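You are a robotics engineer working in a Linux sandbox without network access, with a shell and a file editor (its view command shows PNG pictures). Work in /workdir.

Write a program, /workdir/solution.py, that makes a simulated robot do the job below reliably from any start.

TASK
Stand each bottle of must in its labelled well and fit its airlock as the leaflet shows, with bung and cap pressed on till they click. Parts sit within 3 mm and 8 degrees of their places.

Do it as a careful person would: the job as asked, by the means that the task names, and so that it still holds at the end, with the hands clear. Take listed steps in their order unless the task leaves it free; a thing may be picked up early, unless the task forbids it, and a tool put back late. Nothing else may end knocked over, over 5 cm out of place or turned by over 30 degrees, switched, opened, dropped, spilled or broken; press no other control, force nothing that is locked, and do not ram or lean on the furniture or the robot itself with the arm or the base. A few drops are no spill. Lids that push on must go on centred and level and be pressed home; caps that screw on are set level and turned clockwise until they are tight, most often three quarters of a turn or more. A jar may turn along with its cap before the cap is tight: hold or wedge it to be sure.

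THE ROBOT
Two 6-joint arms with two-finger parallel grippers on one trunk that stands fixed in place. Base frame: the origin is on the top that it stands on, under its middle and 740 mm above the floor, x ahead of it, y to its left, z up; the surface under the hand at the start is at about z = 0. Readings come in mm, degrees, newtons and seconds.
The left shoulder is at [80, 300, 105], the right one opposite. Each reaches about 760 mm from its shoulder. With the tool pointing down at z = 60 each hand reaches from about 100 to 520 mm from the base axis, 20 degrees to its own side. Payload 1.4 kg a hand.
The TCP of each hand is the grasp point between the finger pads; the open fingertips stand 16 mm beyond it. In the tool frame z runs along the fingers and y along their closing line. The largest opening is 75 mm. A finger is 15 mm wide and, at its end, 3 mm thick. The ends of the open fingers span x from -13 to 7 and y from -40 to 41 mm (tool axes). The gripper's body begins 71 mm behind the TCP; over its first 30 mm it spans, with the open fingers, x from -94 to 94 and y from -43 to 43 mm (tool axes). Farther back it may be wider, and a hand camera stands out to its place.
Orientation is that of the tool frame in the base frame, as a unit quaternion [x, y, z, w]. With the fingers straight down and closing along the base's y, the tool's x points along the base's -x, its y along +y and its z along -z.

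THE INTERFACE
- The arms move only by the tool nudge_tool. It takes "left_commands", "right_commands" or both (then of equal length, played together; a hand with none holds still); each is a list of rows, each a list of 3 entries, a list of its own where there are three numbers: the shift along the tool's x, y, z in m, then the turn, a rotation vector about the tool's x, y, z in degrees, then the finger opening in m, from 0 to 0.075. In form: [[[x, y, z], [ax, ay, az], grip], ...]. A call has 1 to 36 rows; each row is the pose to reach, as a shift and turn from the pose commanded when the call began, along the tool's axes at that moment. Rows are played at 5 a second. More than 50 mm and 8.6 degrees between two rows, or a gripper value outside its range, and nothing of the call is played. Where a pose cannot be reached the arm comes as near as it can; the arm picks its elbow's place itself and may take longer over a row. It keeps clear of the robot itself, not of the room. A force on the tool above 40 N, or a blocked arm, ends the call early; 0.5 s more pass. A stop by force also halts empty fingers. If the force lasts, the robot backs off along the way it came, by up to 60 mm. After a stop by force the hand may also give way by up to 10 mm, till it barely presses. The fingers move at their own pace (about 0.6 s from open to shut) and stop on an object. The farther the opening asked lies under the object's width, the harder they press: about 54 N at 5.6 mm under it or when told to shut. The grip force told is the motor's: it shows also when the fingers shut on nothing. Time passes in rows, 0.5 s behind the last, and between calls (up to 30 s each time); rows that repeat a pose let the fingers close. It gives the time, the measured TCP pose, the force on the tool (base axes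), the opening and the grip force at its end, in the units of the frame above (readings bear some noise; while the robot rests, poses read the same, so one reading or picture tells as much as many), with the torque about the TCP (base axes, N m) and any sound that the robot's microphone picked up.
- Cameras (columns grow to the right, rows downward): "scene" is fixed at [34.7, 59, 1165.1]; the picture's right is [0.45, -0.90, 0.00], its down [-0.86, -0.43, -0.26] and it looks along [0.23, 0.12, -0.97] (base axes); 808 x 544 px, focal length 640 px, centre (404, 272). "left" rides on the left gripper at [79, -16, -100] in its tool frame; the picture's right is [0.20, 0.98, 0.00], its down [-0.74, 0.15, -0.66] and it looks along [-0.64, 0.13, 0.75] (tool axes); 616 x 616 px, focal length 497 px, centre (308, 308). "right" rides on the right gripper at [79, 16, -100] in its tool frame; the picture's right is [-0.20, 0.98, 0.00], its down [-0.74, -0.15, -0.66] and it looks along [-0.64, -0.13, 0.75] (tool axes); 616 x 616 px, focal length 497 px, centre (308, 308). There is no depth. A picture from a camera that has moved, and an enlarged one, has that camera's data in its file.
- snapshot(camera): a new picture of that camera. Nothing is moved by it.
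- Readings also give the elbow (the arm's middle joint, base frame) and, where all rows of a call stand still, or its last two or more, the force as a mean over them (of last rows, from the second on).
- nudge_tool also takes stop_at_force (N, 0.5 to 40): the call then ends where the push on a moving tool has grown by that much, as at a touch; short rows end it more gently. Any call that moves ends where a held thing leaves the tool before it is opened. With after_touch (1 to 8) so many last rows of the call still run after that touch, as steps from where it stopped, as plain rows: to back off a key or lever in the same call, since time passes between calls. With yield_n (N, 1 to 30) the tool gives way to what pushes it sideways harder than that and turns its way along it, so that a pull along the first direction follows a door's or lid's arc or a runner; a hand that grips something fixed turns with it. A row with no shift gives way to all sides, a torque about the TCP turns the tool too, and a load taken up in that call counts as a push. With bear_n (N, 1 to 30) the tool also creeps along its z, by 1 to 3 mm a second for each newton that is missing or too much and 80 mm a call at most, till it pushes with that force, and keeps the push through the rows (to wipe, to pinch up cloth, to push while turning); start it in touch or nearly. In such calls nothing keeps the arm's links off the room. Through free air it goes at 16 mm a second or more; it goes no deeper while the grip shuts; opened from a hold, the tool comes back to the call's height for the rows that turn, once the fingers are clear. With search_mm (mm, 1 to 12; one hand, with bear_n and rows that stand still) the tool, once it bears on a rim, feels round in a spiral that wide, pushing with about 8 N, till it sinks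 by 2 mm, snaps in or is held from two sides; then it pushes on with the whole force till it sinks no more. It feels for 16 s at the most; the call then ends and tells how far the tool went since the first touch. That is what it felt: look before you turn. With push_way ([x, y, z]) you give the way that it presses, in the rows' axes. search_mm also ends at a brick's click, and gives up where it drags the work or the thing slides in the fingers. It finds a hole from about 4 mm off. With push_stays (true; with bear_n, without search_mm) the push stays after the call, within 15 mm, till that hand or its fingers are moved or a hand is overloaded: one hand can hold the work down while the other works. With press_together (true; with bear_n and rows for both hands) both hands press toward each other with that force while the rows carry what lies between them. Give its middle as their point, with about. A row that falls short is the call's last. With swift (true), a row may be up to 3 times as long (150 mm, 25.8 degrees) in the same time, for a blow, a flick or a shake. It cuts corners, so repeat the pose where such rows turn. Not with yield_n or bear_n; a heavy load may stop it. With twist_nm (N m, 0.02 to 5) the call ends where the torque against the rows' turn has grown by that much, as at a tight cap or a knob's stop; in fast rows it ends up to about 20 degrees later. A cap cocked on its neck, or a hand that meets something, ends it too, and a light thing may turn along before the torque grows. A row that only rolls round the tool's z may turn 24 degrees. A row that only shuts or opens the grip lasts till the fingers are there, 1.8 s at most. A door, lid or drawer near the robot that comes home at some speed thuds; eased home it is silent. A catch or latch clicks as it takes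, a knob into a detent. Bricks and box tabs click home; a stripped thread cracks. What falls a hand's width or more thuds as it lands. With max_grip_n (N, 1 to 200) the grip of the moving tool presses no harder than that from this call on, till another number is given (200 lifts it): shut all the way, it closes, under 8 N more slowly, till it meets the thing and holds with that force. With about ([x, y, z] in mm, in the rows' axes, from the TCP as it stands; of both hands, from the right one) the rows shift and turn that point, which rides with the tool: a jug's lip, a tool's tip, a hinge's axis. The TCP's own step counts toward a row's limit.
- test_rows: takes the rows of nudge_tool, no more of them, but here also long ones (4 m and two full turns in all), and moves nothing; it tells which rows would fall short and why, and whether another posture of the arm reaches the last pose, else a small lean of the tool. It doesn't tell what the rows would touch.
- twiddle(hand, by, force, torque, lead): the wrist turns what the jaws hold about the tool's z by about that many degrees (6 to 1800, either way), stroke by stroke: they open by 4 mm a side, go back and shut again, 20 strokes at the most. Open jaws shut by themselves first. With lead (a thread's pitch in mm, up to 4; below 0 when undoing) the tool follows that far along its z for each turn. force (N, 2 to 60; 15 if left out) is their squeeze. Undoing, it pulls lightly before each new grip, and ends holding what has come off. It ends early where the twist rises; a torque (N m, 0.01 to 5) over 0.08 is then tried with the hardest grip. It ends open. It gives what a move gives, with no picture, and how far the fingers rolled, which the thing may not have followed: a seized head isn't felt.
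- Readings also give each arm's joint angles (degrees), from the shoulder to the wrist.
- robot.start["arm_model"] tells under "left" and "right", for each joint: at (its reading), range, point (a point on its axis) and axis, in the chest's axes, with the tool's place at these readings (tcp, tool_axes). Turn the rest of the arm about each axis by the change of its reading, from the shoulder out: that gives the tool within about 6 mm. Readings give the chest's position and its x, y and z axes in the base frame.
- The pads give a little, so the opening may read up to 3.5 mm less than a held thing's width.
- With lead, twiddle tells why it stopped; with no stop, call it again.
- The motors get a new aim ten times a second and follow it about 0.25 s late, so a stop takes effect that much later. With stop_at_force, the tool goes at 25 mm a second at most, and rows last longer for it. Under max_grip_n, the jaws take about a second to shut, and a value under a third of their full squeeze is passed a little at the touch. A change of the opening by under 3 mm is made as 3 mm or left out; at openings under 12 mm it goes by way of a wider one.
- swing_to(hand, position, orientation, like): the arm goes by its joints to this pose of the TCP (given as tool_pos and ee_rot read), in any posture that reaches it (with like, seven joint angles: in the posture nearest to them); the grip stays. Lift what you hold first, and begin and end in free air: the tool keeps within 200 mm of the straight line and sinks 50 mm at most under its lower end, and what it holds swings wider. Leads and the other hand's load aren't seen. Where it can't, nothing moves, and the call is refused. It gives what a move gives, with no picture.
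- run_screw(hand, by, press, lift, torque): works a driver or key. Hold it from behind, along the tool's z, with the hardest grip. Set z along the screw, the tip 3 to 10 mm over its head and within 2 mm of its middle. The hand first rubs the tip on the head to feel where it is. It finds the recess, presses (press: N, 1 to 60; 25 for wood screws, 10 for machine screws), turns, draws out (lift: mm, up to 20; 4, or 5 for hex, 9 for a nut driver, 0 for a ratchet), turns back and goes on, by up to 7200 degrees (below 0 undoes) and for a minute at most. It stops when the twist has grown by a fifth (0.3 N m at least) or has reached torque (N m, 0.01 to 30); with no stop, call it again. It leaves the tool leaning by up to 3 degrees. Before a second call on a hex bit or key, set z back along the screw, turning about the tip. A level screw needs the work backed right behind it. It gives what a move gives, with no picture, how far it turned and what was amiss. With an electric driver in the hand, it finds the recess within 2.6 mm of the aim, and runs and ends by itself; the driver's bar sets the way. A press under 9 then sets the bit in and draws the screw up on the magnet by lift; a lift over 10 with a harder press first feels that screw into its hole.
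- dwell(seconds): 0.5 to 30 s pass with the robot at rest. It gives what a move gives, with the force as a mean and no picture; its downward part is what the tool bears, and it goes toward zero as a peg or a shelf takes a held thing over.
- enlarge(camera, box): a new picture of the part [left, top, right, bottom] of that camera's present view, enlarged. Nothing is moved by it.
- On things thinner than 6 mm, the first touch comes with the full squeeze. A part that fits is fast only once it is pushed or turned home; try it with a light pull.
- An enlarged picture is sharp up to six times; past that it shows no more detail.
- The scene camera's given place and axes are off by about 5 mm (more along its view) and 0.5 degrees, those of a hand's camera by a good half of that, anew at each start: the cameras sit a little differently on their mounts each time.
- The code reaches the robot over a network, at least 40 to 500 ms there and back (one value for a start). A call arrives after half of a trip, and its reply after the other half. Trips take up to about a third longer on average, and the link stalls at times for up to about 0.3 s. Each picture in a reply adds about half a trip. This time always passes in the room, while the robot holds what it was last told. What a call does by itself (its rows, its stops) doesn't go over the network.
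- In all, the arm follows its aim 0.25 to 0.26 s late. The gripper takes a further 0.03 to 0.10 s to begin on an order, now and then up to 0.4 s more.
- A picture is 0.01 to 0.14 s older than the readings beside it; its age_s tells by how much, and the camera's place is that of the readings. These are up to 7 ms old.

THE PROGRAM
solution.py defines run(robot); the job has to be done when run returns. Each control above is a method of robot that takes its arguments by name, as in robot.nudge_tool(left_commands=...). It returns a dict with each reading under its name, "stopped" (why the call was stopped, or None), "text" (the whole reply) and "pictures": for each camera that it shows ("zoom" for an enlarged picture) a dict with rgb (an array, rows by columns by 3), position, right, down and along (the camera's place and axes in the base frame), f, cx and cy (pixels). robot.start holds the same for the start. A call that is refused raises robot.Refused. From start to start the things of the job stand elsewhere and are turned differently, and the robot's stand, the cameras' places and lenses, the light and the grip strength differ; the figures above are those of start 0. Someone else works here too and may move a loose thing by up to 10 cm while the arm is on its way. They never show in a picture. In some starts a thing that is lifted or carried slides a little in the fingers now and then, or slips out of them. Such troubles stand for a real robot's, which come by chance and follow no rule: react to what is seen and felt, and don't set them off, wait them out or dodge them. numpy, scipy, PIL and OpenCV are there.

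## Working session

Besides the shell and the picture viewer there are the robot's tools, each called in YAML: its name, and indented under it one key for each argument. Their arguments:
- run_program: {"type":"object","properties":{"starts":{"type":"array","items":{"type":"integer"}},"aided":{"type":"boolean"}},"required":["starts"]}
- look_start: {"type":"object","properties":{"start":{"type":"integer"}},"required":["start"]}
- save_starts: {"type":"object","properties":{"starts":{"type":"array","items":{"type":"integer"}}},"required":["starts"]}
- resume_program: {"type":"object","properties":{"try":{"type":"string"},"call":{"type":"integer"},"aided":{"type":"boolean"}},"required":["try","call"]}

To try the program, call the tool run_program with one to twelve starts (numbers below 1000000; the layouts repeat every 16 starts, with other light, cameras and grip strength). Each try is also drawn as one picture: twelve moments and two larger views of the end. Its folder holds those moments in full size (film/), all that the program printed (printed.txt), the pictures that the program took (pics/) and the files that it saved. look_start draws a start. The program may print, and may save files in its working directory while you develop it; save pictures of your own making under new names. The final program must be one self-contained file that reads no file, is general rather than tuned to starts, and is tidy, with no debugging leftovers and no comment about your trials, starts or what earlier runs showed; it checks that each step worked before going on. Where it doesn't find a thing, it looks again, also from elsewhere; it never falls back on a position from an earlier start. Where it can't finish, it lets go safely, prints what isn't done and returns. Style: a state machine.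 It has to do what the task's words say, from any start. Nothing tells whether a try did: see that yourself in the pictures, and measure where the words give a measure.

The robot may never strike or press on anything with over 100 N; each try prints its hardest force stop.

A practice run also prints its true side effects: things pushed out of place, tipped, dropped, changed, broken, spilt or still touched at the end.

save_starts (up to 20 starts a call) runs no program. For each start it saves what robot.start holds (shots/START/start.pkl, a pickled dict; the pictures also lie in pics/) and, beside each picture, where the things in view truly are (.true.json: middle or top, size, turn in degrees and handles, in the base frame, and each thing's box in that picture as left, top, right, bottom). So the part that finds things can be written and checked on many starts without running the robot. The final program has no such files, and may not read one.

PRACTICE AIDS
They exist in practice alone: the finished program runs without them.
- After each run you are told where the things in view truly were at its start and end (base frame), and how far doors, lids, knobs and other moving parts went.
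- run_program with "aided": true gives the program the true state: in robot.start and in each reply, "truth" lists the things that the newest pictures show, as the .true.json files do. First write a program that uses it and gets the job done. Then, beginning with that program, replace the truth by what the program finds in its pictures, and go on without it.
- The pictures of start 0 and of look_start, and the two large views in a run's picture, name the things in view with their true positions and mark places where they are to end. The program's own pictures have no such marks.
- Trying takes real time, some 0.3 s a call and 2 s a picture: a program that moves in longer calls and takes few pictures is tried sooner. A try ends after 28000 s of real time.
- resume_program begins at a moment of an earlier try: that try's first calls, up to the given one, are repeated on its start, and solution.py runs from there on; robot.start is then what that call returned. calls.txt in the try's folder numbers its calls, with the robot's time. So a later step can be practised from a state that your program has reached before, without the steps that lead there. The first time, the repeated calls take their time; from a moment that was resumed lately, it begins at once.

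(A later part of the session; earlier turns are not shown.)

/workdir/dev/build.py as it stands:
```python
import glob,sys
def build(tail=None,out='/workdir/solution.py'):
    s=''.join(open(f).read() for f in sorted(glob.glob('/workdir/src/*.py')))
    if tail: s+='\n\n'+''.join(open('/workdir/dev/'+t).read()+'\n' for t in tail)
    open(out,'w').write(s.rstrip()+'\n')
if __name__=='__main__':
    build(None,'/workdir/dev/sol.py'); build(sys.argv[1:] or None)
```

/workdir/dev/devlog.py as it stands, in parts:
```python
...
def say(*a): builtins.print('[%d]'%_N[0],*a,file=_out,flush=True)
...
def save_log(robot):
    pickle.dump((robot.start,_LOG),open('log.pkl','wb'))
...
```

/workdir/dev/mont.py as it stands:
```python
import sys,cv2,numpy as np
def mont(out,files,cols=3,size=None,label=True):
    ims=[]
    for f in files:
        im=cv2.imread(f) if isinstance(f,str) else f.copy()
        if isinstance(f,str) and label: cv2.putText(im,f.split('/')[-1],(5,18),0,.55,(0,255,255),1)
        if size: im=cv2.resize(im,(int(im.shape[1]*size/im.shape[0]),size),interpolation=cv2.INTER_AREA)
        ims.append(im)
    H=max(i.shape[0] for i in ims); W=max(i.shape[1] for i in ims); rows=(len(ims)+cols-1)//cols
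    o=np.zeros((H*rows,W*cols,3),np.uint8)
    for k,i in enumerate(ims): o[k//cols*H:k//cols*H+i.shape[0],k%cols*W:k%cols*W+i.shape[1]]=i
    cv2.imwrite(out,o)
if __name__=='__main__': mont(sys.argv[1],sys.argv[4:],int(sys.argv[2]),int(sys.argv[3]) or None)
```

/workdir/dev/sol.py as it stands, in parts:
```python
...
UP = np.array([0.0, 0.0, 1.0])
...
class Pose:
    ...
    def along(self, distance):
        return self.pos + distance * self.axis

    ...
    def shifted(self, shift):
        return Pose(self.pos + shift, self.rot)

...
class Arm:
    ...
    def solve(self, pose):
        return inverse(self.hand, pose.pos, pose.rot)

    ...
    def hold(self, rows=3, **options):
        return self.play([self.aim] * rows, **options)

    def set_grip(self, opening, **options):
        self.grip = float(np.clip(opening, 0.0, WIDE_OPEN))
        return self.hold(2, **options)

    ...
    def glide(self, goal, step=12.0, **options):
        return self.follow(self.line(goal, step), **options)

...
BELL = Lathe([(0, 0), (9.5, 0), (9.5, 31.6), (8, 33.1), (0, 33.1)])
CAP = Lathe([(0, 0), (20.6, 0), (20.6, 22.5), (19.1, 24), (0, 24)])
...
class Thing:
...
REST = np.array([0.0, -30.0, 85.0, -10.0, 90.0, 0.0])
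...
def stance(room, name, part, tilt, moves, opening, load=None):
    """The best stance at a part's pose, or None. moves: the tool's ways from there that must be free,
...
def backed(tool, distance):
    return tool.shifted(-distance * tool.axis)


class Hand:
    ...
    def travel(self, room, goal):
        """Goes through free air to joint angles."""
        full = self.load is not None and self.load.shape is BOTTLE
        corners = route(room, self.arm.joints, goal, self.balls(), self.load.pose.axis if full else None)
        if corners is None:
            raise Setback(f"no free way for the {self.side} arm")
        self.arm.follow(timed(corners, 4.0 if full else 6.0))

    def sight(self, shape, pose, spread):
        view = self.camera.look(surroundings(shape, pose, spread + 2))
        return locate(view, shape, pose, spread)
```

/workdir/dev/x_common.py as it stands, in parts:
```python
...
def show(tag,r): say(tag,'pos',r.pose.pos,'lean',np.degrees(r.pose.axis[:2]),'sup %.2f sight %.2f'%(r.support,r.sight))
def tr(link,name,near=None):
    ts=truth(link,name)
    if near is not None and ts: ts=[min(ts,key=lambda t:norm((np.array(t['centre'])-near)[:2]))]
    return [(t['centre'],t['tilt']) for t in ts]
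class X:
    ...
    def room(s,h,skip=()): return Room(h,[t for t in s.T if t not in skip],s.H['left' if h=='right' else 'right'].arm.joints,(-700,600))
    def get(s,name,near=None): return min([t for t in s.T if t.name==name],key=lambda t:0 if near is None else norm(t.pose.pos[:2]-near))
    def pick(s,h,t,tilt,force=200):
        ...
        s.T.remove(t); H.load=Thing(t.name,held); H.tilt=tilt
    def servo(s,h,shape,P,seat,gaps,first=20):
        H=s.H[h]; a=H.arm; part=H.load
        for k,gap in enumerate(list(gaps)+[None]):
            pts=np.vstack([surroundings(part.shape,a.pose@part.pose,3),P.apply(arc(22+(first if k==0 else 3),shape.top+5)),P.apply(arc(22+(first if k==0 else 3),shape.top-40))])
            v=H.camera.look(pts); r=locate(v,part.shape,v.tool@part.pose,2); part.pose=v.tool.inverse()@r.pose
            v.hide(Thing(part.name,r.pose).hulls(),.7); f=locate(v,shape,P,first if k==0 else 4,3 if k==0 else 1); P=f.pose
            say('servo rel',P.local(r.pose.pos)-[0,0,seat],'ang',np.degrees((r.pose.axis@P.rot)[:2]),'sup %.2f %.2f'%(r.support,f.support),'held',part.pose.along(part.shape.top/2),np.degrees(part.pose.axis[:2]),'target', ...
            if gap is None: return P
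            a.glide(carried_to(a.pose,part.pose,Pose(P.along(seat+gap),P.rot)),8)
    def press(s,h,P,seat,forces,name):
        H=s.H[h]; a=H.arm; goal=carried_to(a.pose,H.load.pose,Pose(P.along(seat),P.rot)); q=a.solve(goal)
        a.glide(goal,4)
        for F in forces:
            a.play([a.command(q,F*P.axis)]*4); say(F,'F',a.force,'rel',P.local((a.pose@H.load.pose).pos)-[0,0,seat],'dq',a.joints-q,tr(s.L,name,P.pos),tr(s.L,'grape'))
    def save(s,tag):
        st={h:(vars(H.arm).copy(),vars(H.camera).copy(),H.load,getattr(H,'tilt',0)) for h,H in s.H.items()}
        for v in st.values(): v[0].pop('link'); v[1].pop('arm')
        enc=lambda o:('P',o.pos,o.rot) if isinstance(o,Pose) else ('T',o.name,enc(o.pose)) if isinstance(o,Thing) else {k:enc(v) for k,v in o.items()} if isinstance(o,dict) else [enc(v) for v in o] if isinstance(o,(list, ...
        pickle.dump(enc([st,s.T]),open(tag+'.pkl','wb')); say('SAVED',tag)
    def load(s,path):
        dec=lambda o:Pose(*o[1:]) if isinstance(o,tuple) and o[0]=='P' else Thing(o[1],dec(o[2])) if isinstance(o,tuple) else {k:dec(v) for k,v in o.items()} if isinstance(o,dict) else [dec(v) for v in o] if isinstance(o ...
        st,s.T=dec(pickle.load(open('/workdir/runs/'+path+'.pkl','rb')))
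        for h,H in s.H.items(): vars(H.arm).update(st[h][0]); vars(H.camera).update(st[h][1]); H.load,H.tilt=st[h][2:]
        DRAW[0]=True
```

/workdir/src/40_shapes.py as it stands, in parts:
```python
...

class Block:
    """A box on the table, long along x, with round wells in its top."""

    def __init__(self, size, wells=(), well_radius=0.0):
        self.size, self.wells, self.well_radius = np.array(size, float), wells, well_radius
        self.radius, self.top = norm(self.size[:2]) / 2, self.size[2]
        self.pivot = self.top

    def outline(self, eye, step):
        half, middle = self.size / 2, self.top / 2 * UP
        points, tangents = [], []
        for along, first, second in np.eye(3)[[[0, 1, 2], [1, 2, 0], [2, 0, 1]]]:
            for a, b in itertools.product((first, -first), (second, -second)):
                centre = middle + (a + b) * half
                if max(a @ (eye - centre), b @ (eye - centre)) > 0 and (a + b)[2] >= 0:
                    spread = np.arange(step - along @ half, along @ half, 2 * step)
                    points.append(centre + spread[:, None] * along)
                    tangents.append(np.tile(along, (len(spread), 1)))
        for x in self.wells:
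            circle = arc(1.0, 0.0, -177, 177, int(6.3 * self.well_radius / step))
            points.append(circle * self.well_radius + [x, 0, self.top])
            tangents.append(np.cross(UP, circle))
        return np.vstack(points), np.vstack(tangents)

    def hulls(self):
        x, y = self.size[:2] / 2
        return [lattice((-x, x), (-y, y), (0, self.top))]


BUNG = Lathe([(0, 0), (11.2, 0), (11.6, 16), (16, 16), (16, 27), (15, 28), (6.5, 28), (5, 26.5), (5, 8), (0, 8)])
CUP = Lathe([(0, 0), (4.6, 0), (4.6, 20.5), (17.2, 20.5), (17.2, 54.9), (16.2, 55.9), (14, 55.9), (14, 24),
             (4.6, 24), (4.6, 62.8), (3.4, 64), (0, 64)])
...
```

```bash
cd /workdir && d=$(ls -d runs/* | tail -1); tail -n +14 $d/dev.txt; python3 dev/mont.py v/a.png 4 450 $(ls $d/fit/*.jpg | tail -12)
```

```text
[21]   held [-3.19  0.01  2.54] [-28.56  -0.17 -49.67] nominal [-3.  0.  3.] [-28.65   0.   -49.62]
[22] lift [-0.3 -0.3 47.7] [-0.6 -0.2 -5. ]
[23] lifted pos [353.24 382.84  48.  ] lean [ 1.24 -1.91] sup 0.72 sight 0.68
[23]   held [-2.94 -0.09  2.34] [-28.59  -0.18 -49.65] 32.5 [([354.0, 377.0, 118.0], 0)]
[25]   in tool [ 65.82   0.35 121.62] 0.7064896755162242
[25] holder pos [298.01 -26.32   1.11] lean [-0.74 -0.78] sup 1.00 sight 0.31
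[25]   bottle in holder [-77.11 -55.6  143.98] foot [-75.48 -56.02  73.  ] truth [-76.08 -55.83 144.  ]
[27]   in tool [ 65.88   0.34 121.58] 0.7522123893805309
[27] holder pos [299.08 -26.18   0.93] lean [-0.85 -0.8 ] sup 1.00 sight 0.24
[27]   bottle in holder [-33.32 -26.76 125.29] foot [-33.1  -26.92  54.29] truth [-31.95 -26.84 125.  ]
[29]   in tool [ 65.95   0.36 121.55] 0.7625368731563422
[29] holder pos [299.39 -25.86   0.9 ] lean [-1.01 -0.86] sup 0.97 sight 0.17
[29]   bottle in holder [ -1.76  -1.   122.74] foot [-2.12 -1.3  51.74] truth [ -0.07  -1.   122.  ]
[31]   in tool [ 65.83   0.34 121.53] 0.7625368731563422
[31] holder pos [299.68 -26.1    1.09] lean [-1.21 -0.79] sup 1.00 sight 0.21
[31]   bottle in holder [  1.46  -1.17 113.79] foot [ 1.35 -1.68 42.8 ] truth [  2.92  -1.21 112.  ]
[31] SAVED over
[32] down [-0.14 -0.01 11.15] truth [ 2.   -0.14 91.  ] [([294.0, -26.0, 91.0], 1)] [ 0.6 -1.9 -2.8]
[33] down [-1.34 -1.15  0.69] truth [-0.14 -2.   81.  ] [([292.0, -24.0, 81.0], 0)] [-0.3  0.4 -3.1]
[37] [([292.0, -24.0, 81.0], 0)]
[37] SAVED placed
[39] standoff pos [268.03 273.52   0.91] lean [ 0.23 -1.96] sup 0.85 sight 1.00
[41] d30 pos [267.03 272.23   1.43] lean [ 0.12 -1.83] sup 0.90 sight 1.00
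[41]   err in tool [-1.33 -3.64 26.97] ang 0.9985586930381911
[43] d0 pos [266.76 272.72   1.22] lean [ 0.11 -1.86] sup 0.89 sight 1.00
[43]   err in tool [ 1.23 -0.08  0.45] ang 0.3351363640518397
[45] shut 22.2 58.0
[46] shut pos [268.03 269.96   1.47] lean [-0.89  1.06] sup 0.46 sight 0.78
[46]   held [ 1.44 -1.58 12.81] [-32.52   3.07 -47.07] nominal [ 0.  0. 12.] [-32.86   0.   -46.93]
[47] lift [ 0.7 -0.8 53.4] [ 0.9  0.5 -1.4]
[48] lifted pos [270.13 268.49  54.89] lean [-2.71  3.81] sup 0.47 sight 0.75
[48]   held [ 1.15 -1.05 13.27] [-32.3    5.6  -46.99] 22.2 [([268.0, 270.0, 68.0], 2)]
[50] servo rel [-4.33 -1.14 48.65] ang [5.74 5.01] sup 0.46 0.83 held [ 8.37 -1.8  22.77] [-32.22   6.08] target [295.66 -24.94 137.47] [-1.03 -1.05]
[52] servo rel [-3.9  -0.5  32.02] ang [ 0.54 -0.05] sup 0.46 0.77 held [ 8.19 -1.75 23.08] [-32.32   5.87] target [295.66 -25.46 137.77] [-1.32 -1.43]
[54] servo rel [-1.87 -0.59 22.36] ang [-0.15 -1.04] sup 0.47 0.76 held [ 8.3  -1.84 22.91] [-32.47   5.63] target [295.27 -25.25 138.19] [-1.03 -1.21]
[56] servo rel [-1.86 -0.94 17.97] ang [-0.59 -0.65] sup 0.50 0.72 held [ 7.97 -1.77 23.37] [-32.42   4.98] target [295.65 -24.92 137.88] [-1.03 -1.2 ]
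[56] SAVED bung_over
[58] 0 F [-0.41  0.75  0.27] rel [ 0.57 -1.58  1.96] dq [ 0.2  -0.07 -0.16 -0.23  0.29  0.02] [([292.0, -24.0, 152.0], 5)] [([292.0, -24.0, 81.0], 0)]
[59] 4 F [0.28 0.05 2.59] rel [-0.09 -0.72  1.13] dq [ 0.14 -0.1  -0.04 -0.1   0.16  0.07] [([292.0, -24.0, 152.0], 5)] [([292.0, -24.0, 81.0], 0)]
[60] 8 F [ 0.19 -0.26  5.63] rel [-0.54 -0.26  0.2 ] dq [ 0.09 -0.05  0.03 -0.01 -0.   -0.02] [([292.0, -24.0, 152.0], 5)] [([292.0, -24.0, 81.0], 0)]
[61] 12 F [ 0.38 -0.8  10.54] rel [-1.78  0.44 -1.63] dq [ 0.18 -0.09  0.37 -0.03  0.05  0.14] [([292.0, -24.0, 151.0], 5)] [([292.0, -24.0, 81.0], 0)]
[62] 16 F [ 0.1  -0.89 15.98] rel [-2.47  1.41 -2.38] dq [ 0.14  0.03  0.25  0.36 -0.05  0.11] [([292.0, -24.0, 151.0], 5)] [([292.0, -24.0, 81.0], 0)]
[63] 20 F [ 0.55 -1.11 19.27] rel [-3.6   2.73 -5.13] dq [ 0.13 -0.03  0.78  0.26 -0.11  0.19] [([292.0, -24.0, 151.0], 4)] [([292.0, -24.0, 81.0], 0)]
[64] 24 F [ 0.45 -0.95 21.58] rel [-4.13  2.86 -9.4 ] dq [-0.02  0.6   0.73  0.47 -0.43  0.31] [([292.0, -24.0, 151.0], 4)] [([292.0, -24.0, 81.0], 0)]
[65] 28 F [ 0.92 -1.38 23.82] rel [ -4.58   3.6  -10.33] dq [-0.09  0.59  0.88  0.52 -0.57  0.29] [([292.0, -24.0, 151.0], 4)] [([292.0, -24.0, 81.0], 0)]
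[66]    text: None ['heard: snap']
[66] 32 F [ 1.37 -1.12 27.04] rel [ -5.65   3.66 -12.55] dq [-0.07  0.75  1.05  0.53 -0.67  0.59] [([292.0, -24.0, 150.0], 0)] [([292.0, -24.0, 81.0], 0)]
[67] 36 F [ 0.92 -0.97 30.13] rel [ -5.38   4.58 -13.6 ] dq [-0.2   0.88  1.05  0.68 -0.74  0.54] [([292.0, -24.0, 150.0], 0)] [([292.0, -24.0, 81.0], 0)]
[68] 15 F [ 0.55 -1.22 15.06] rel [-2.5   1.69 -4.25] dq [-0.16  0.55 -0.18  0.86 -0.46  0.61] [([292.0, -24.0, 150.0], 0)] [([292.0, -24.0, 81.0], 0)]
[69] 0 F [-0.46  0.15  2.18] rel [-0.14 -0.82 -1.14] dq [-0.19  0.39 -0.32  0.22 -0.39  0.44] [([292.0, -24.0, 150.0], 1)] [([292.0, -24.0, 81.0], 0)]
[72] [([292.0, -24.0, 150.0], 0)]
[73] SAVED bung
```

View /workdir/v/a.png

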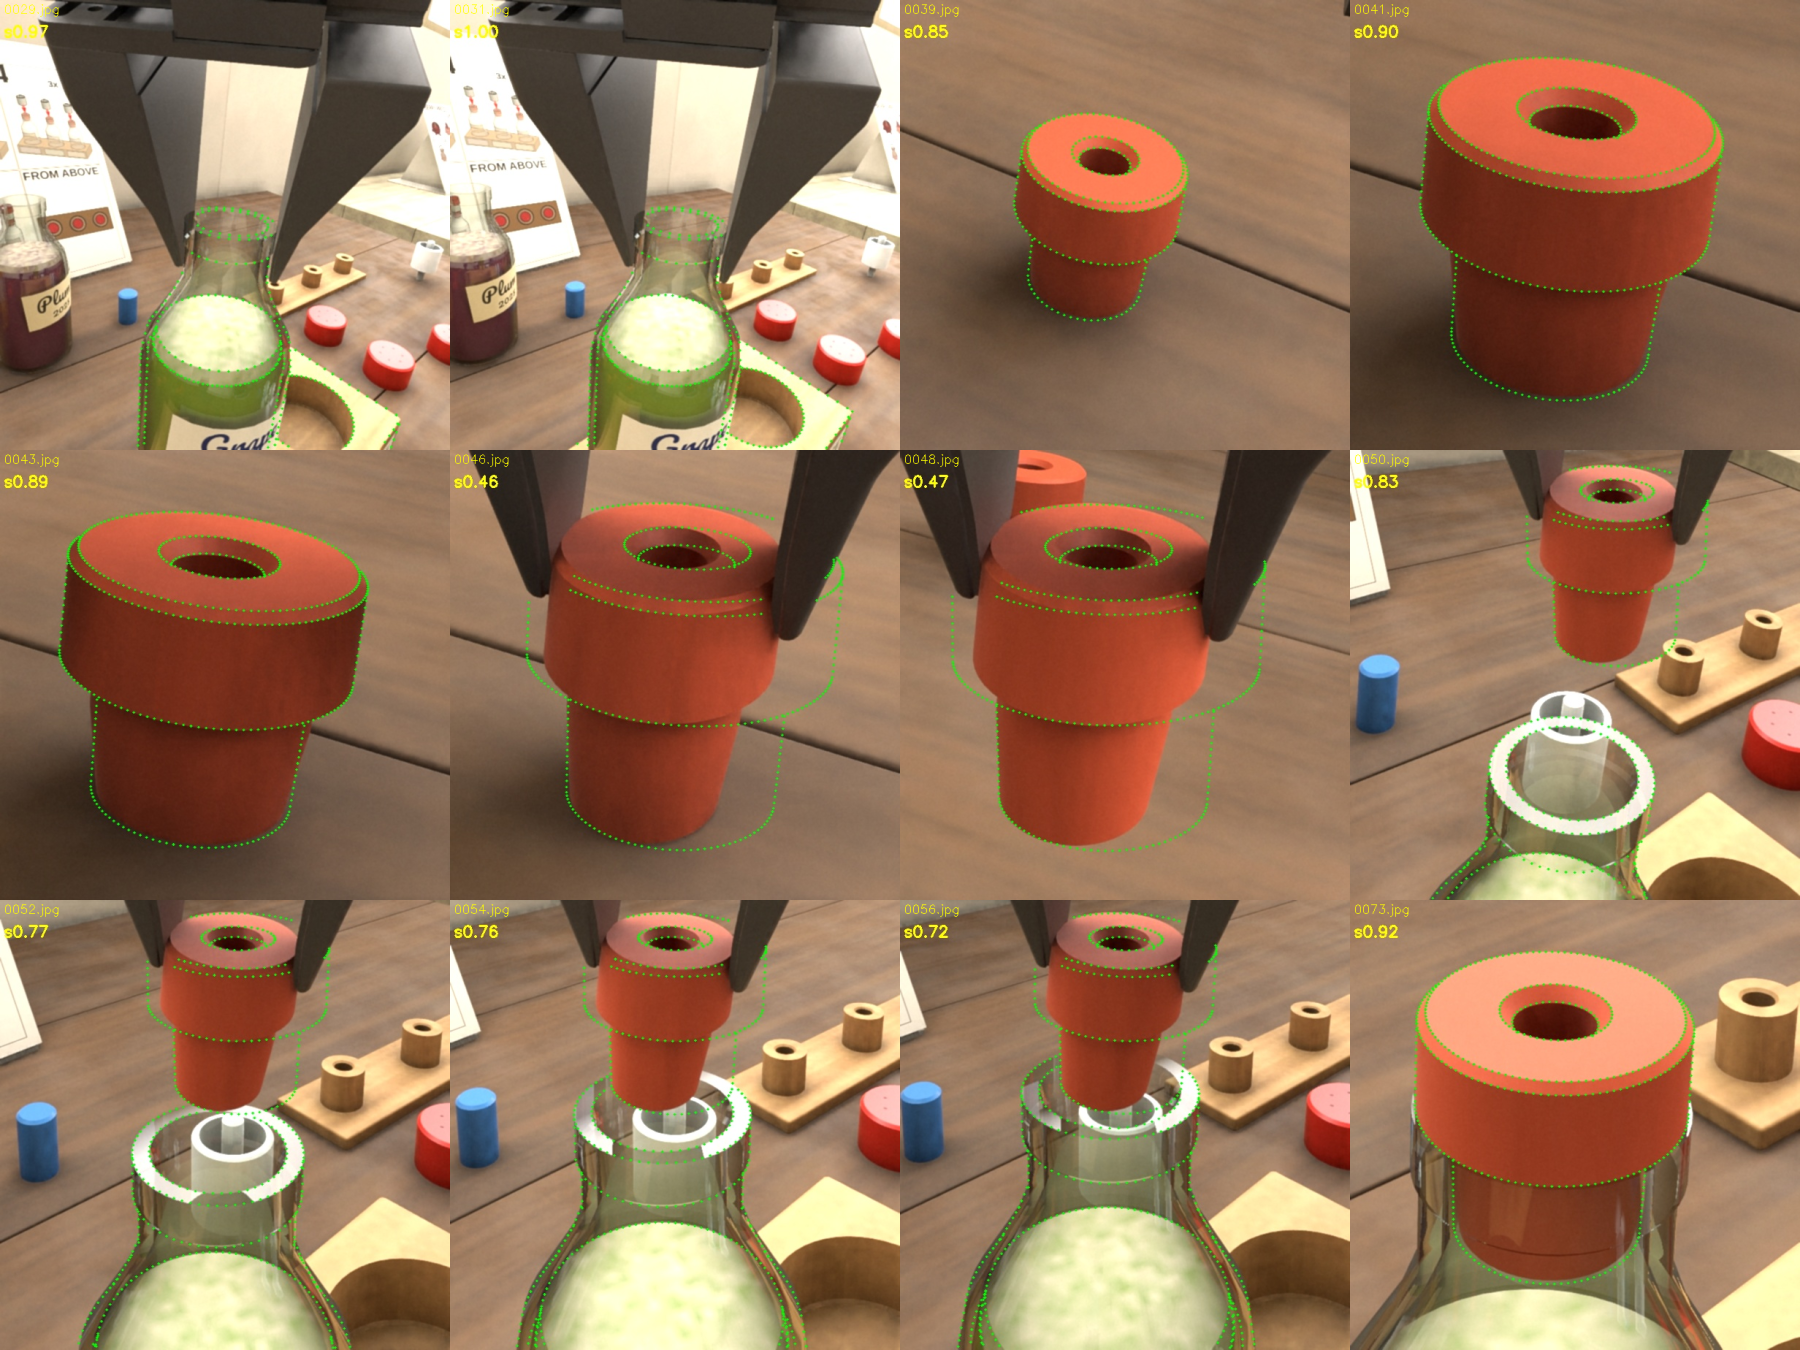

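```bash
cd /workdir && python3 - <<'E'
s=open('src/40_shapes.py').read()
s=s.replace('''class Block:''','''class Squeezed:
    """A turned solid that is pressed to a share of its width along y."""

    def __init__(self, solid, share):
        self.solid, self.scale = solid, np.array([1.0, share, 1.0])
        self.radius, self.top, self.pivot = solid.radius, solid.top, solid.pivot

    def outline(self, eye, step):
        return [part * self.scale for part in self.solid.outline(eye / self.scale, step)]

    def hulls(self):
        return [cloud * self.scale for cloud in self.solid.hulls()]


class Block:''')
open('src/40_shapes.py','w').write(s)
s=open('dev/x_common.py').read()
s=s.replace("def servo(s,h,shape,P,seat,gaps,first=20):","def servo(s,h,shape,P,seat,gaps,first=20,depth=40):").replace("shape.top-40","shape.top-depth")
open('dev/x_common.py','w').write(s)
E
cat > dev/x3.py <<'E'
def run(robot):
  x=X(robot,12); x.load('016_start12/bung')
  try:
    x.H['left'].travel(x.room('left'),REST)
    h='right'; H=x.H[h]; a=H.arm; B=Pose(np.array([292,-24,136.]))
    x.pick(h,x.get('cup',[401,-127]),35,20)
    st=stance(x.room(h),'cup',Pose(B.along(7.5)),35,[(0,0,0),(50,0,0),(0,0,50)],60)
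    H.travel(x.room(h),a.solve(st.tool.shifted(50*UP)))
    P=x.servo(h,BUNG,B,7.5,(34,27,22.5)); x.save('cup_over')
    x.press(h,P,7.5,(0,2,4,8,12,16,8,0),'cup')
    a.set_grip(60); a.hold(3); a.glide(backed(a.pose,40)); say(tr(x.L,'cup',B.pos)); H.load=None; r=H.sight(CUP,Pose(P.along(7.5),P.rot),8); show('cup',r); x.T.append(Thing('cup',Pose(B.along(7.5)))); x.save('cup')
  finally: save_log(robot)
E
python3 dev/build.py devlog.py x_common.py x3.py
```

```text
(no output)
```

resume_program:
  try: "016_start12"
  call: 73
  aided: true

```text
start 12: the program crashed; ended at 117 s after 0 calls; force stops 0; side effects: none; picture: runs/017_start12/film.png
truly, at the start (base frame, mm): bottle holder middle [294.0, -24.0, 19.0], turned -86.0 degrees; plum must bottle middle [503.0, -3.0, 71.0], turned -56.0 degrees; airlock cup middle [152.0, -146.0, 32.0], turned -50.0 degrees; airlock bell middle [208.0, -76.0, 17.0], turned 70.0 degrees; grape must bottle middle [356.0, 378.0, 71.0], turned -38.0 degrees; airlock cup middle [401.0, -127.0, 32.0], turned 142.0 degrees; airlock bell middle [86.0, -133.0, 17.0], turned 155.0 degrees; quince must bottle middle [504.0, 122.0, 71.0], turned -76.0 degrees; airlock cup middle [367.0, -494.0, 32.0], turned 54.0 degrees; airlock bell middle [504.0, -91.0, 17.0], turned -157.0 degrees; rubber bung middle [399.0, 192.0, 14.0], turned -83.0 degrees; rubber bung middle [473.0, 375.0, 14.0], turned 66.0 degrees; airlock cap middle [371.0, -253.0, 12.0], turned -117.0 degrees; rubber bung middle [267.0, 270.0, 14.0], turned 118.0 degrees; airlock cap middle [300.0, -253.0, 12.0], turned 105.0 degrees; airlock holder middle [440.0, -320.0, 15.0], turned -90.0 degrees
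truly, at the end (base frame, mm): bottle holder middle [294.0, -24.0, 19.0], turned -86.0 degrees; plum must bottle middle [503.0, -3.0, 71.0], turned -56.0 degrees; airlock cup middle [152.0, -146.0, 32.0], turned -50.0 degrees; airlock bell middle [208.0, -76.0, 17.0], turned 70.0 degrees; grape must bottle middle [292.0, -24.0, 81.0], turned -104.0 degrees; airlock cup middle [401.0, -127.0, 32.0], turned 142.0 degrees; airlock bell middle [86.0, -133.0, 17.0], turned 155.0 degrees; quince must bottle middle [504.0, 122.0, 71.0], turned -76.0 degrees; airlock bell middle [504.0, -91.0, 17.0], turned -157.0 degrees; rubber bung middle [399.0, 192.0, 14.0], turned -83.0 degrees; airlock cap middle [275.0, -342.0, 12.0], turned -100.0 degrees; rubber bung middle [473.0, 375.0, 14.0], turned 66.0 degrees; airlock cap middle [371.0, -253.0, 12.0], turned -117.0 degrees; rubber bung middle [292.0, -24.0, 150.0], turned 54.0 degrees; airlock cap middle [300.0, -253.0, 12.0], turned 105.0 degrees; airlock holder middle [440.0, -320.0, 15.0], turned -90.0 degrees
Traceback (most recent call last):
  File "solution.py", line 1360, in run
    x=X(robot,12); x.load('016_start12/bung')
  File "solution.py", line 1308, in __init__
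    s.robot=robot; s.L=Link(robot); s.H={h:Hand(s.L,h) for h in SIDE}
                                           ~~~~^^^^^^^
  File "solution.py", line 1234, in __init__
    self.camera = HandCamera(self.arm)
                  ~~~~~~~~~~^^^^^^^^^^
  File "solution.py", line 950, in __init__
    picture = arm.link.readings["pictures"][arm.hand]
              ~~~~~~~~~~~~~~~~~~~~~~~~~~~~~^^^^^^^^^^
KeyError: 'left'
```

```bash
cd /workdir && d=$(ls -d runs/* | tail -1); cat $d/dev.txt; python3 dev/mont.py v/a.png 4 450 $(ls $d/fit/*.jpg | tail -12)
```

```text
ls: cannot access 'runs/017_start12/fit/*.jpg': No such file or directory
Traceback (most recent call last):
  File "/workdir/dev/mont.py", line 13, in <module>
    if __name__=='__main__': mont(sys.argv[1],sys.argv[4:],int(sys.argv[2]),int(sys.argv[3]) or None)
                             ~~~~^^^^^^^^^^^^^^^^^^^^^^^^^^^^^^^^^^^^^^^^^^^^^^^^^^^^^^^^^^^^^^^^^^^^
  File "/workdir/dev/mont.py", line 9, in mont
    H=max(i.shape[0] for i in ims); W=max(i.shape[1] for i in ims); rows=(len(ims)+cols-1)//cols
ValueError: max() iterable argument is empty
```

View /workdir/v/a.png

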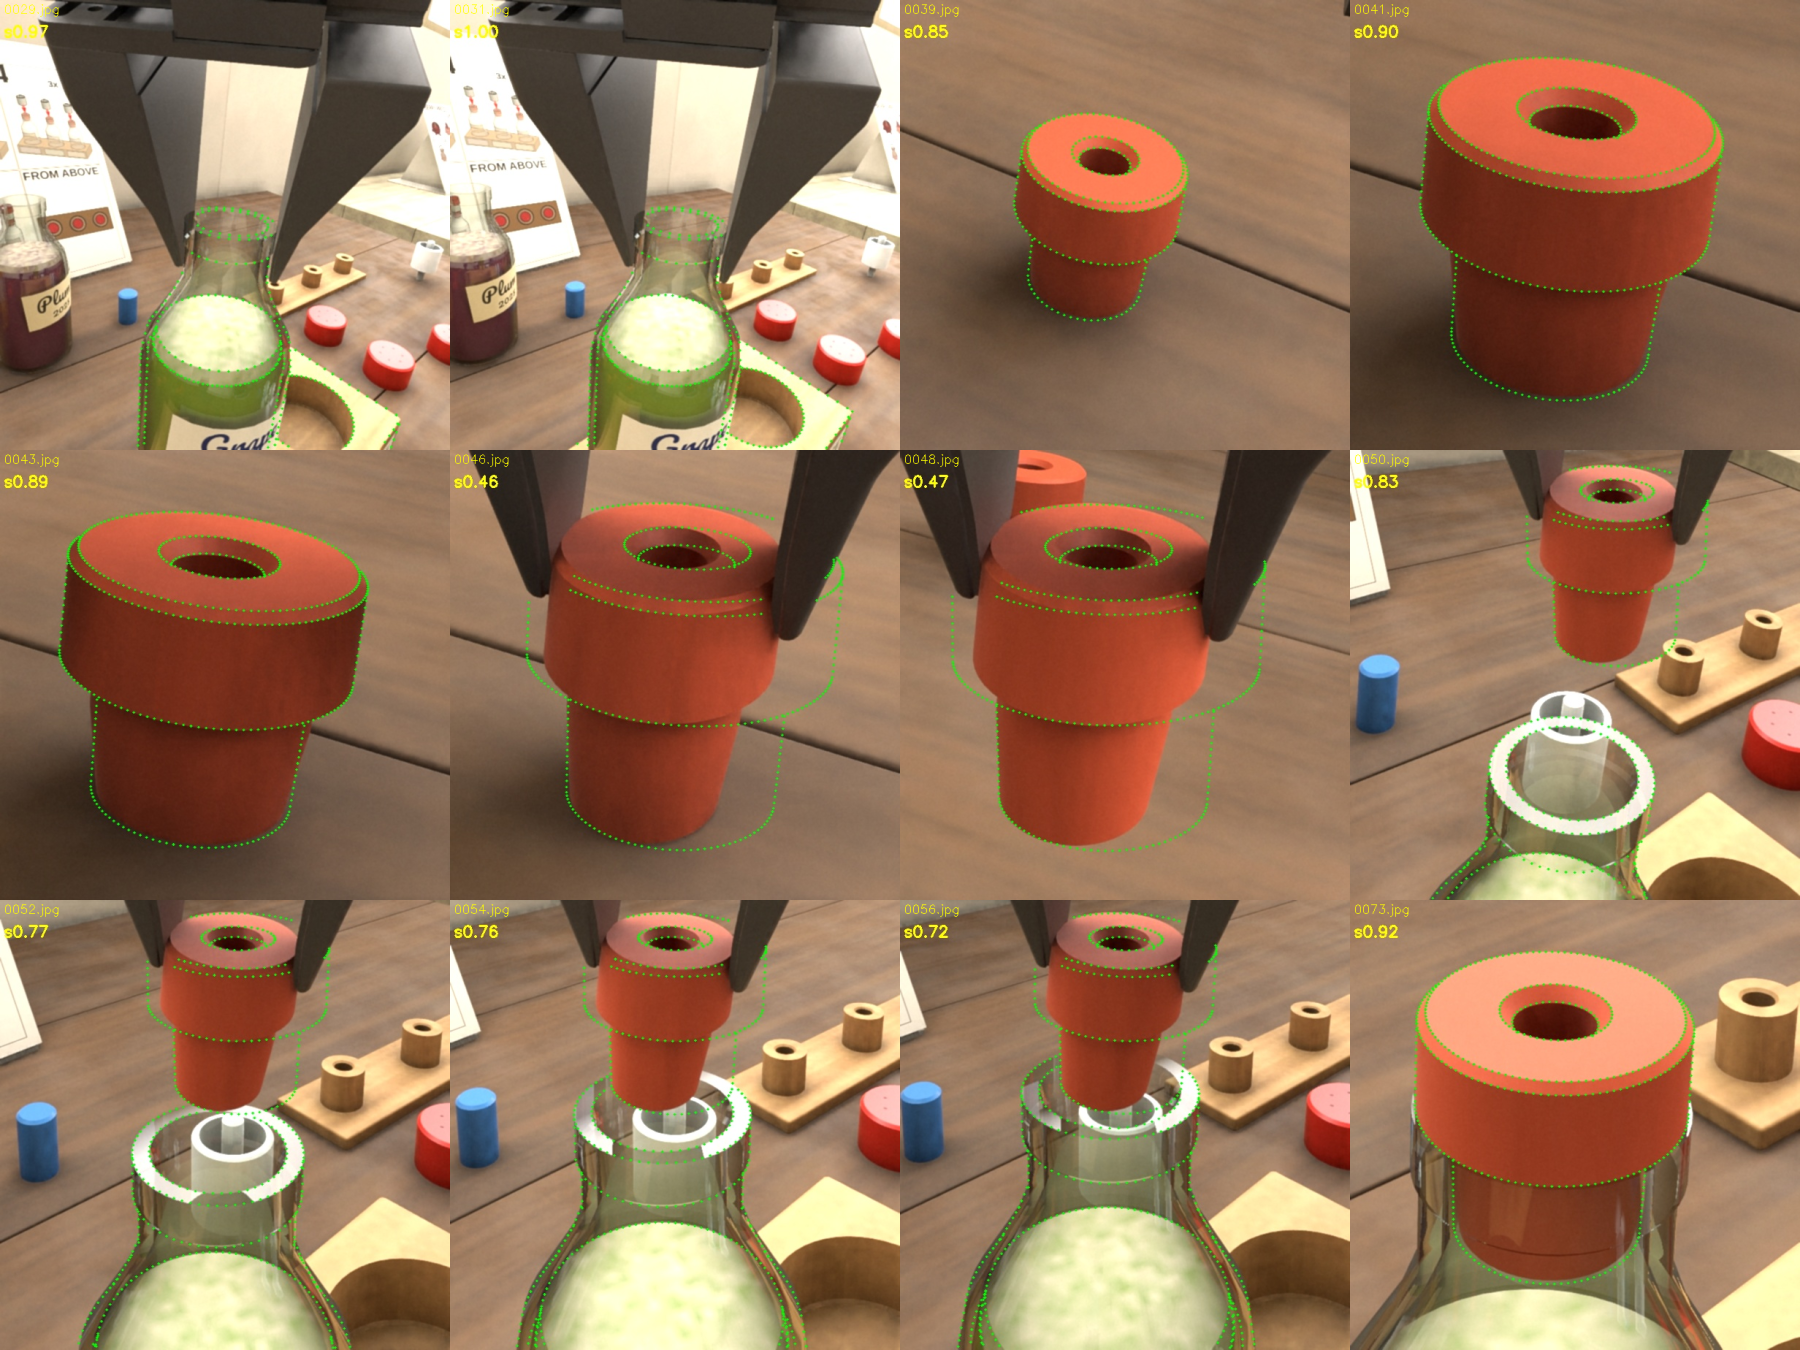

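```bash
cd /workdir && sed -i 's/picture = arm.link.readings\["pictures"\]\[arm.hand\]/picture = arm.link.picture(arm.hand)/' src/60_cameras.py && python3 dev/build.py devlog.py x_common.py x3.py; cat > dev/last.sh <<'E'
#!/bin/bash
# usage: last.sh [skip lines] [n pictures] [cols] [size]
cd /workdir; rm -f v/a.png; d=$(ls -d runs/* | tail -1); echo $d; tail -n +${1:-1} $d/dev.txt; python3 dev/mont.py v/a.png ${3:-4} ${4:-400} $(ls $d/fit/*.jpg | tail -${2:-8})
E
chmod +x dev/last.sh
```

```text
(no output)
```

resume_program:
  try: "016_start12"
  call: 73
  aided: true

```text
start 12: the program ran to its end; ended at 175 s after 35 calls; force stops 0; side effects: none; picture: runs/018_start12/film.png
truly, at the start (base frame, mm): bottle holder middle [294.0, -24.0, 19.0], turned -86.0 degrees; plum must bottle middle [503.0, -3.0, 71.0], turned -56.0 degrees; airlock cup middle [152.0, -146.0, 32.0], turned -50.0 degrees; airlock bell middle [208.0, -76.0, 17.0], turned 70.0 degrees; grape must bottle middle [356.0, 378.0, 71.0], turned -38.0 degrees; airlock cup middle [401.0, -127.0, 32.0], turned 142.0 degrees; airlock bell middle [86.0, -133.0, 17.0], turned 155.0 degrees; quince must bottle middle [504.0, 122.0, 71.0], turned -76.0 degrees; airlock cup middle [367.0, -494.0, 32.0], turned 54.0 degrees; airlock bell middle [504.0, -91.0, 17.0], turned -157.0 degrees; rubber bung middle [399.0, 192.0, 14.0], turned -83.0 degrees; rubber bung middle [473.0, 375.0, 14.0], turned 66.0 degrees; airlock cap middle [371.0, -253.0, 12.0], turned -117.0 degrees; rubber bung middle [267.0, 270.0, 14.0], turned 118.0 degrees; airlock cap middle [300.0, -253.0, 12.0], turned 105.0 degrees; airlock holder middle [440.0, -320.0, 15.0], turned -90.0 degrees
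truly, at the end (base frame, mm): bottle holder middle [294.0, -24.0, 19.0], turned -86.0 degrees; plum must bottle middle [503.0, -3.0, 71.0], turned -56.0 degrees; airlock cup middle [152.0, -146.0, 32.0], turned -50.0 degrees; airlock bell middle [208.0, -76.0, 17.0], turned 70.0 degrees; grape must bottle middle [292.0, -24.0, 81.0], turned -105.0 degrees; airlock cup middle [291.0, -24.0, 176.0], turned 165.0 degrees; airlock bell middle [86.0, -133.0, 17.0], turned 155.0 degrees; quince must bottle middle [504.0, 122.0, 71.0], turned -76.0 degrees; airlock cup middle [367.0, -494.0, 32.0], turned 54.0 degrees; airlock bell middle [504.0, -91.0, 17.0], turned -157.0 degrees; rubber bung middle [399.0, 192.0, 14.0], turned -83.0 degrees; airlock cap middle [275.0, -342.0, 12.0], turned -100.0 degrees; rubber bung middle [473.0, 375.0, 14.0], turned 66.0 degrees; airlock cap middle [371.0, -253.0, 12.0], turned -117.0 degrees; rubber bung middle [292.0, -24.0, 150.0], turned 54.0 degrees; airlock cap middle [300.0, -253.0, 12.0], turned 105.0 degrees
```

```bash
/workdir/dev/last.sh 1 8
```

```text
runs/018_start12
[5] standoff pos [ 400.51 -128.19   -7.71] lean [1.79 0.58] sup 0.90 sight 1.00
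[7] d30 pos [ 402.43 -130.13   -6.1 ] lean [1.82 0.5 ] sup 0.97 sight 1.00
[7]   err in tool [ 1.31 -4.35 29.95] ang 0.3642849348547349
[9] d0 pos [ 403.1  -130.66   -5.31] lean [1.84 0.47] sup 0.91 sight 1.00
[9]   err in tool [-0.11 -0.92 -0.77] ang 0.1918709614792988
[11] shut 33.3 17.5
[12] shut pos [ 402.56 -129.88   -5.16] lean [1.86 0.56] sup 0.89 sight 0.74
[12]   held [-1.98 -0.2   5.1 ] [-32.9   -0.05 -46.91] nominal [-2.  0.  6.] [-32.86   0.   -46.93]
[13] lift [-5.3 -1.8 42.9] [ 0.3  0.1 -0.7]
[14] lifted pos [ 396.46 -131.95   37.54] lean [3.3  1.25] sup 0.94 sight 0.74
[14]   held [-2.31 -0.15  5.44] [-32.82  -0.01 -46.96] 33.3 [([396.0, -129.0, 74.0], 2)]
[16] servo rel [-0.96  9.75 60.46] ang [-1.71 -2.11] sup 0.89 0.91 held [ 4.48 -0.32 14.12] [-32.94  -0.06] target [294.92 -32.02 139.79] [1.09 0.96]
[18] servo rel [ 0.5   2.48 32.97] ang [-0.74 -0.19] sup 0.86 0.88 held [ 4.48 -0.32 14.12] [-32.94  -0.08] target [295.12 -31.69 140.26] [1.58 0.96]
[20] servo rel [-0.13 -0.15 26.41] ang [-0.07  0.15] sup 0.86 0.82 held [ 4.48 -0.33 14.13] [-32.95  -0.08] target [294.53 -30.81 140.39] [1.54 0.83]
[22] servo rel [-0.36  0.24 23.04] ang [-0.07 -0.05] sup 0.87 0.84 held [ 4.48 -0.33 14.13] [-32.95  -0.09] target [294.31 -30.6  140.19] [1.53 0.83]
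[22] SAVED cup_over
[24] 0 F [1.54 1.21 1.72] rel [1.   0.68 1.42] dq [ 0.1   0.09 -0.33  0.03  0.32  0.21] [([291.0, -24.0, 178.0], 0)] [([292.0, -24.0, 81.0], 0)]
[25] 2 F [1.79 1.23 2.11] rel [ 0.41 -0.18 -0.22] dq [ 0.09  0.11 -0.09  0.06  0.32  0.14] [([291.0, -25.0, 176.0], 0)] [([292.0, -24.0, 81.0], 0)]
[26] 4 F [0.83 0.8  2.64] rel [ 0.58 -0.7  -0.54] dq [ 0.05  0.2  -0.16  0.19  0.36  0.08] [([291.0, -24.0, 176.0], 0)] [([292.0, -24.0, 81.0], 0)]
[27] 8 F [0.55 0.78 5.53] rel [ 0.27 -0.95 -1.16] dq [ 0.11  0.27 -0.16  0.29  0.39 -0.08] [([291.0, -24.0, 176.0], 0)] [([292.0, -24.0, 81.0], 0)]
[28] 12 F [0.78 0.39 8.93] rel [-0.08 -2.08 -2.1 ] dq [ 0.11  0.31 -0.1   0.48  0.51 -0.13] [([291.0, -24.0, 176.0], 0)] [([292.0, -24.0, 81.0], 0)]
[29] 16 F [ 1.33  0.86 14.25] rel [-0.16 -3.31 -3.03] dq [ 0.06  0.41 -0.11  0.71  0.62 -0.17] [([291.0, -24.0, 176.0], 0)] [([292.0, -24.0, 81.0], 0)]
[30] 8 F [0.71 0.41 8.45] rel [ 0.65 -0.69 -1.34] dq [ 0.12  0.23 -0.04  0.09  0.47  0.01] [([291.0, -24.0, 176.0], 0)] [([292.0, -24.0, 81.0], 0)]
[31] 0 F [0.25 0.37 1.  ] rel [ 1.56 -0.29 -0.09] dq [-0.16  0.21 -0.19  0.01  0.11  0.06] [([291.0, -24.0, 176.0], 0)] [([292.0, -24.0, 81.0], 0)]
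[34] [([291.0, -24.0, 176.0], 0)]
[35] cup pos [293.99 -29.22 139.21] lean [1.66 0.8 ] sup 0.90 sight 1.00
[35] SAVED cup
```

View /workdir/v/a.png

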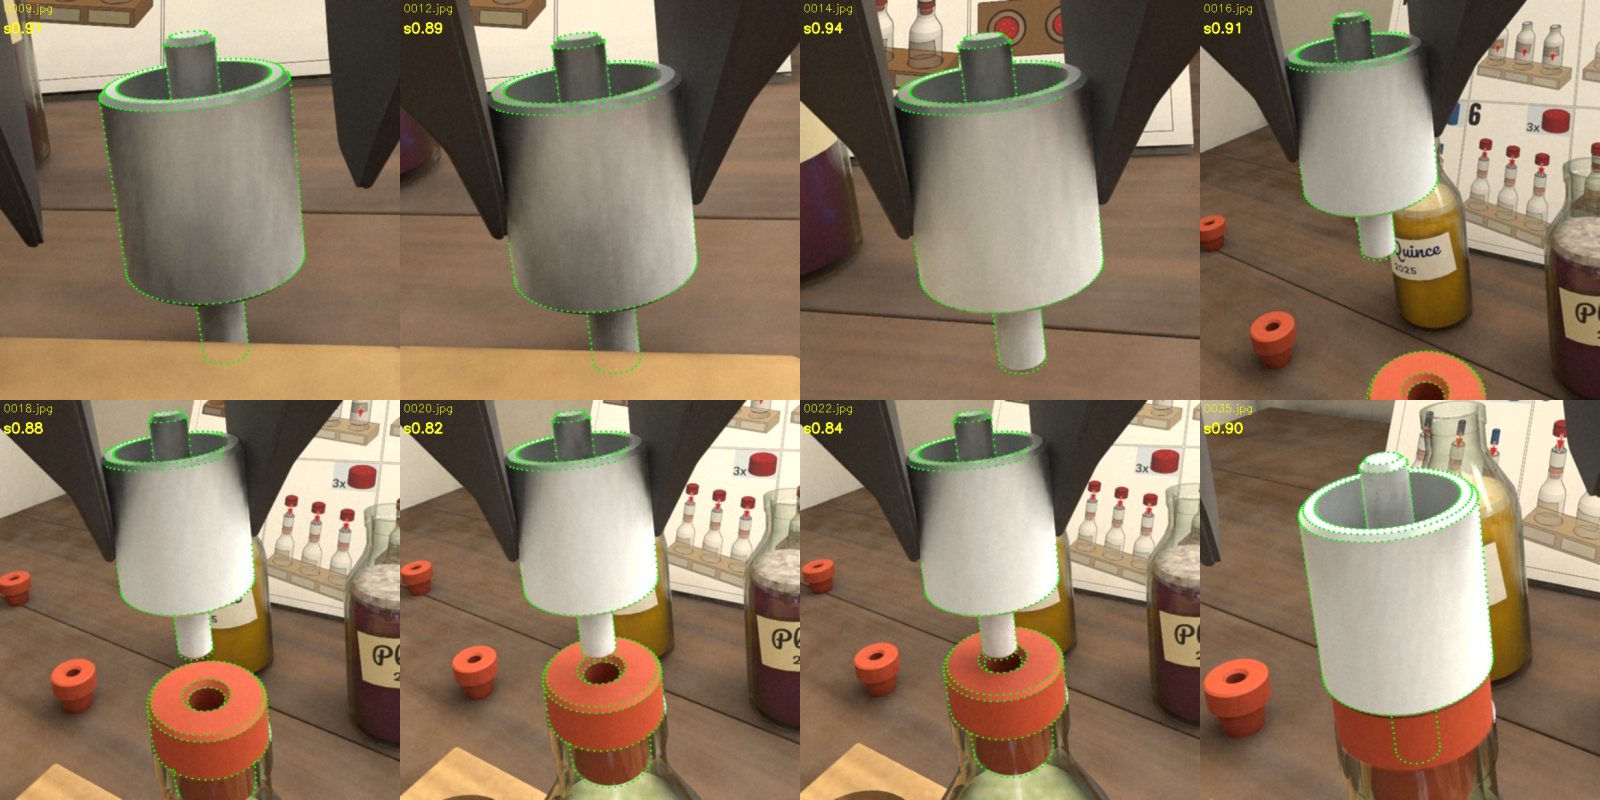

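```bash
cd /workdir && cat > dev/x3.py <<'E'
def run(robot):
  x=X(robot,12); x.load('018_start12/cup')
  try:
    h='right'; H=x.H[h]; a=H.arm; C=Pose(np.array([291.5,-24,144.]))
    x.pick(h,x.get('bell',[504,-91]),35,15)
    st=stance(x.room(h),'bell',Pose(C.along(45)),35,[(0,0,0),(50,0,0),(0,0,50)],45)
    H.travel(x.room(h),a.solve(st.tool.shifted(45*UP)))
    P=x.servo(h,CUP,C,35,(40,32,20,10)); x.save('bell_over')
    x.press(h,P,35,(0,2,0),'bell')
    a.set_grip(45); a.hold(3); a.glide(backed(a.pose,40)); say(tr(x.L,'bell',C.pos)); H.load=None; r=H.sight(BELL,Pose(P.along(35),P.rot),8); show('bell',r); x.save('bell')
    x.pick(h,x.get('cap',[300,-253]),35,25)
    st=stance(x.room(h),'cap',Pose(C.along(46)),35,[(0,0,0),(50,0,0),(0,0,50)],66)
    H.travel(x.room(h),a.solve(st.tool.shifted(50*UP)))
    P=x.servo(h,CUP,C,46,(32,22,13)); x.save('cap_over')
    x.press(h,P,46,(0,4,8,12,16,20,24,28,32,15,0),'cap')
    a.set_grip(66); a.hold(3); a.glide(backed(a.pose,40)); say(tr(x.L,'cap',C.pos)); H.load=None; r=H.sight(CAP,Pose(P.along(46),P.rot),8); show('cap',r); x.save('cap')
  finally: save_log(robot)
E
python3 dev/build.py devlog.py x_common.py x3.py; tail -2 runs/018_start12/calls.txt | cut -c1-150
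```

```text
107 175.1 s nudge_tool
108 175.2 s enlarge
```

resume_program:
  try: "018_start12"
  call: 108
  aided: true

```text
start 12: the program ran to its end; ended at 283 s after 72 calls; force stops 0; side effects: none; picture: runs/019_start12/film.png
truly, at the start (base frame, mm): bottle holder middle [294.0, -24.0, 19.0], turned -86.0 degrees; plum must bottle middle [503.0, -3.0, 71.0], turned -56.0 degrees; airlock cup middle [152.0, -146.0, 32.0], turned -50.0 degrees; airlock bell middle [208.0, -76.0, 17.0], turned 70.0 degrees; grape must bottle middle [356.0, 378.0, 71.0], turned -38.0 degrees; airlock cup middle [401.0, -127.0, 32.0], turned 142.0 degrees; airlock bell middle [86.0, -133.0, 17.0], turned 155.0 degrees; quince must bottle middle [504.0, 122.0, 71.0], turned -76.0 degrees; airlock cup middle [367.0, -494.0, 32.0], turned 54.0 degrees; airlock bell middle [504.0, -91.0, 17.0], turned -157.0 degrees; rubber bung middle [399.0, 192.0, 14.0], turned -83.0 degrees; rubber bung middle [473.0, 375.0, 14.0], turned 66.0 degrees; airlock cap middle [371.0, -253.0, 12.0], turned -117.0 degrees; rubber bung middle [267.0, 270.0, 14.0], turned 118.0 degrees; airlock cap middle [300.0, -253.0, 12.0], turned 105.0 degrees; airlock holder middle [440.0, -320.0, 15.0], turned -90.0 degrees
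truly, at the end (base frame, mm): bottle holder middle [294.0, -24.0, 19.0], turned -86.0 degrees; plum must bottle middle [503.0, -3.0, 71.0], turned -56.0 degrees; airlock cup middle [152.0, -146.0, 32.0], turned -50.0 degrees; airlock bell middle [208.0, -76.0, 17.0], turned 70.0 degrees; grape must bottle middle [292.0, -24.0, 81.0], turned -104.0 degrees; airlock cup middle [292.0, -25.0, 176.0], turned 160.0 degrees; airlock bell middle [86.0, -133.0, 17.0], turned 155.0 degrees; quince must bottle middle [504.0, 122.0, 71.0], turned -76.0 degrees; airlock cup middle [367.0, -494.0, 32.0], turned 54.0 degrees; rubber bung middle [399.0, 192.0, 14.0], turned -83.0 degrees; airlock cap middle [275.0, -342.0, 12.0], turned -100.0 degrees; rubber bung middle [473.0, 375.0, 14.0], turned 66.0 degrees; airlock cap middle [371.0, -253.0, 12.0], turned -117.0 degrees; rubber bung middle [292.0, -24.0, 150.0], turned 53.0 degrees; airlock cap middle [292.0, -25.0, 204.0], turned 147.0 degrees; airlock holder middle [440.0, -320.0, 15.0], turned -90.0 degrees
```

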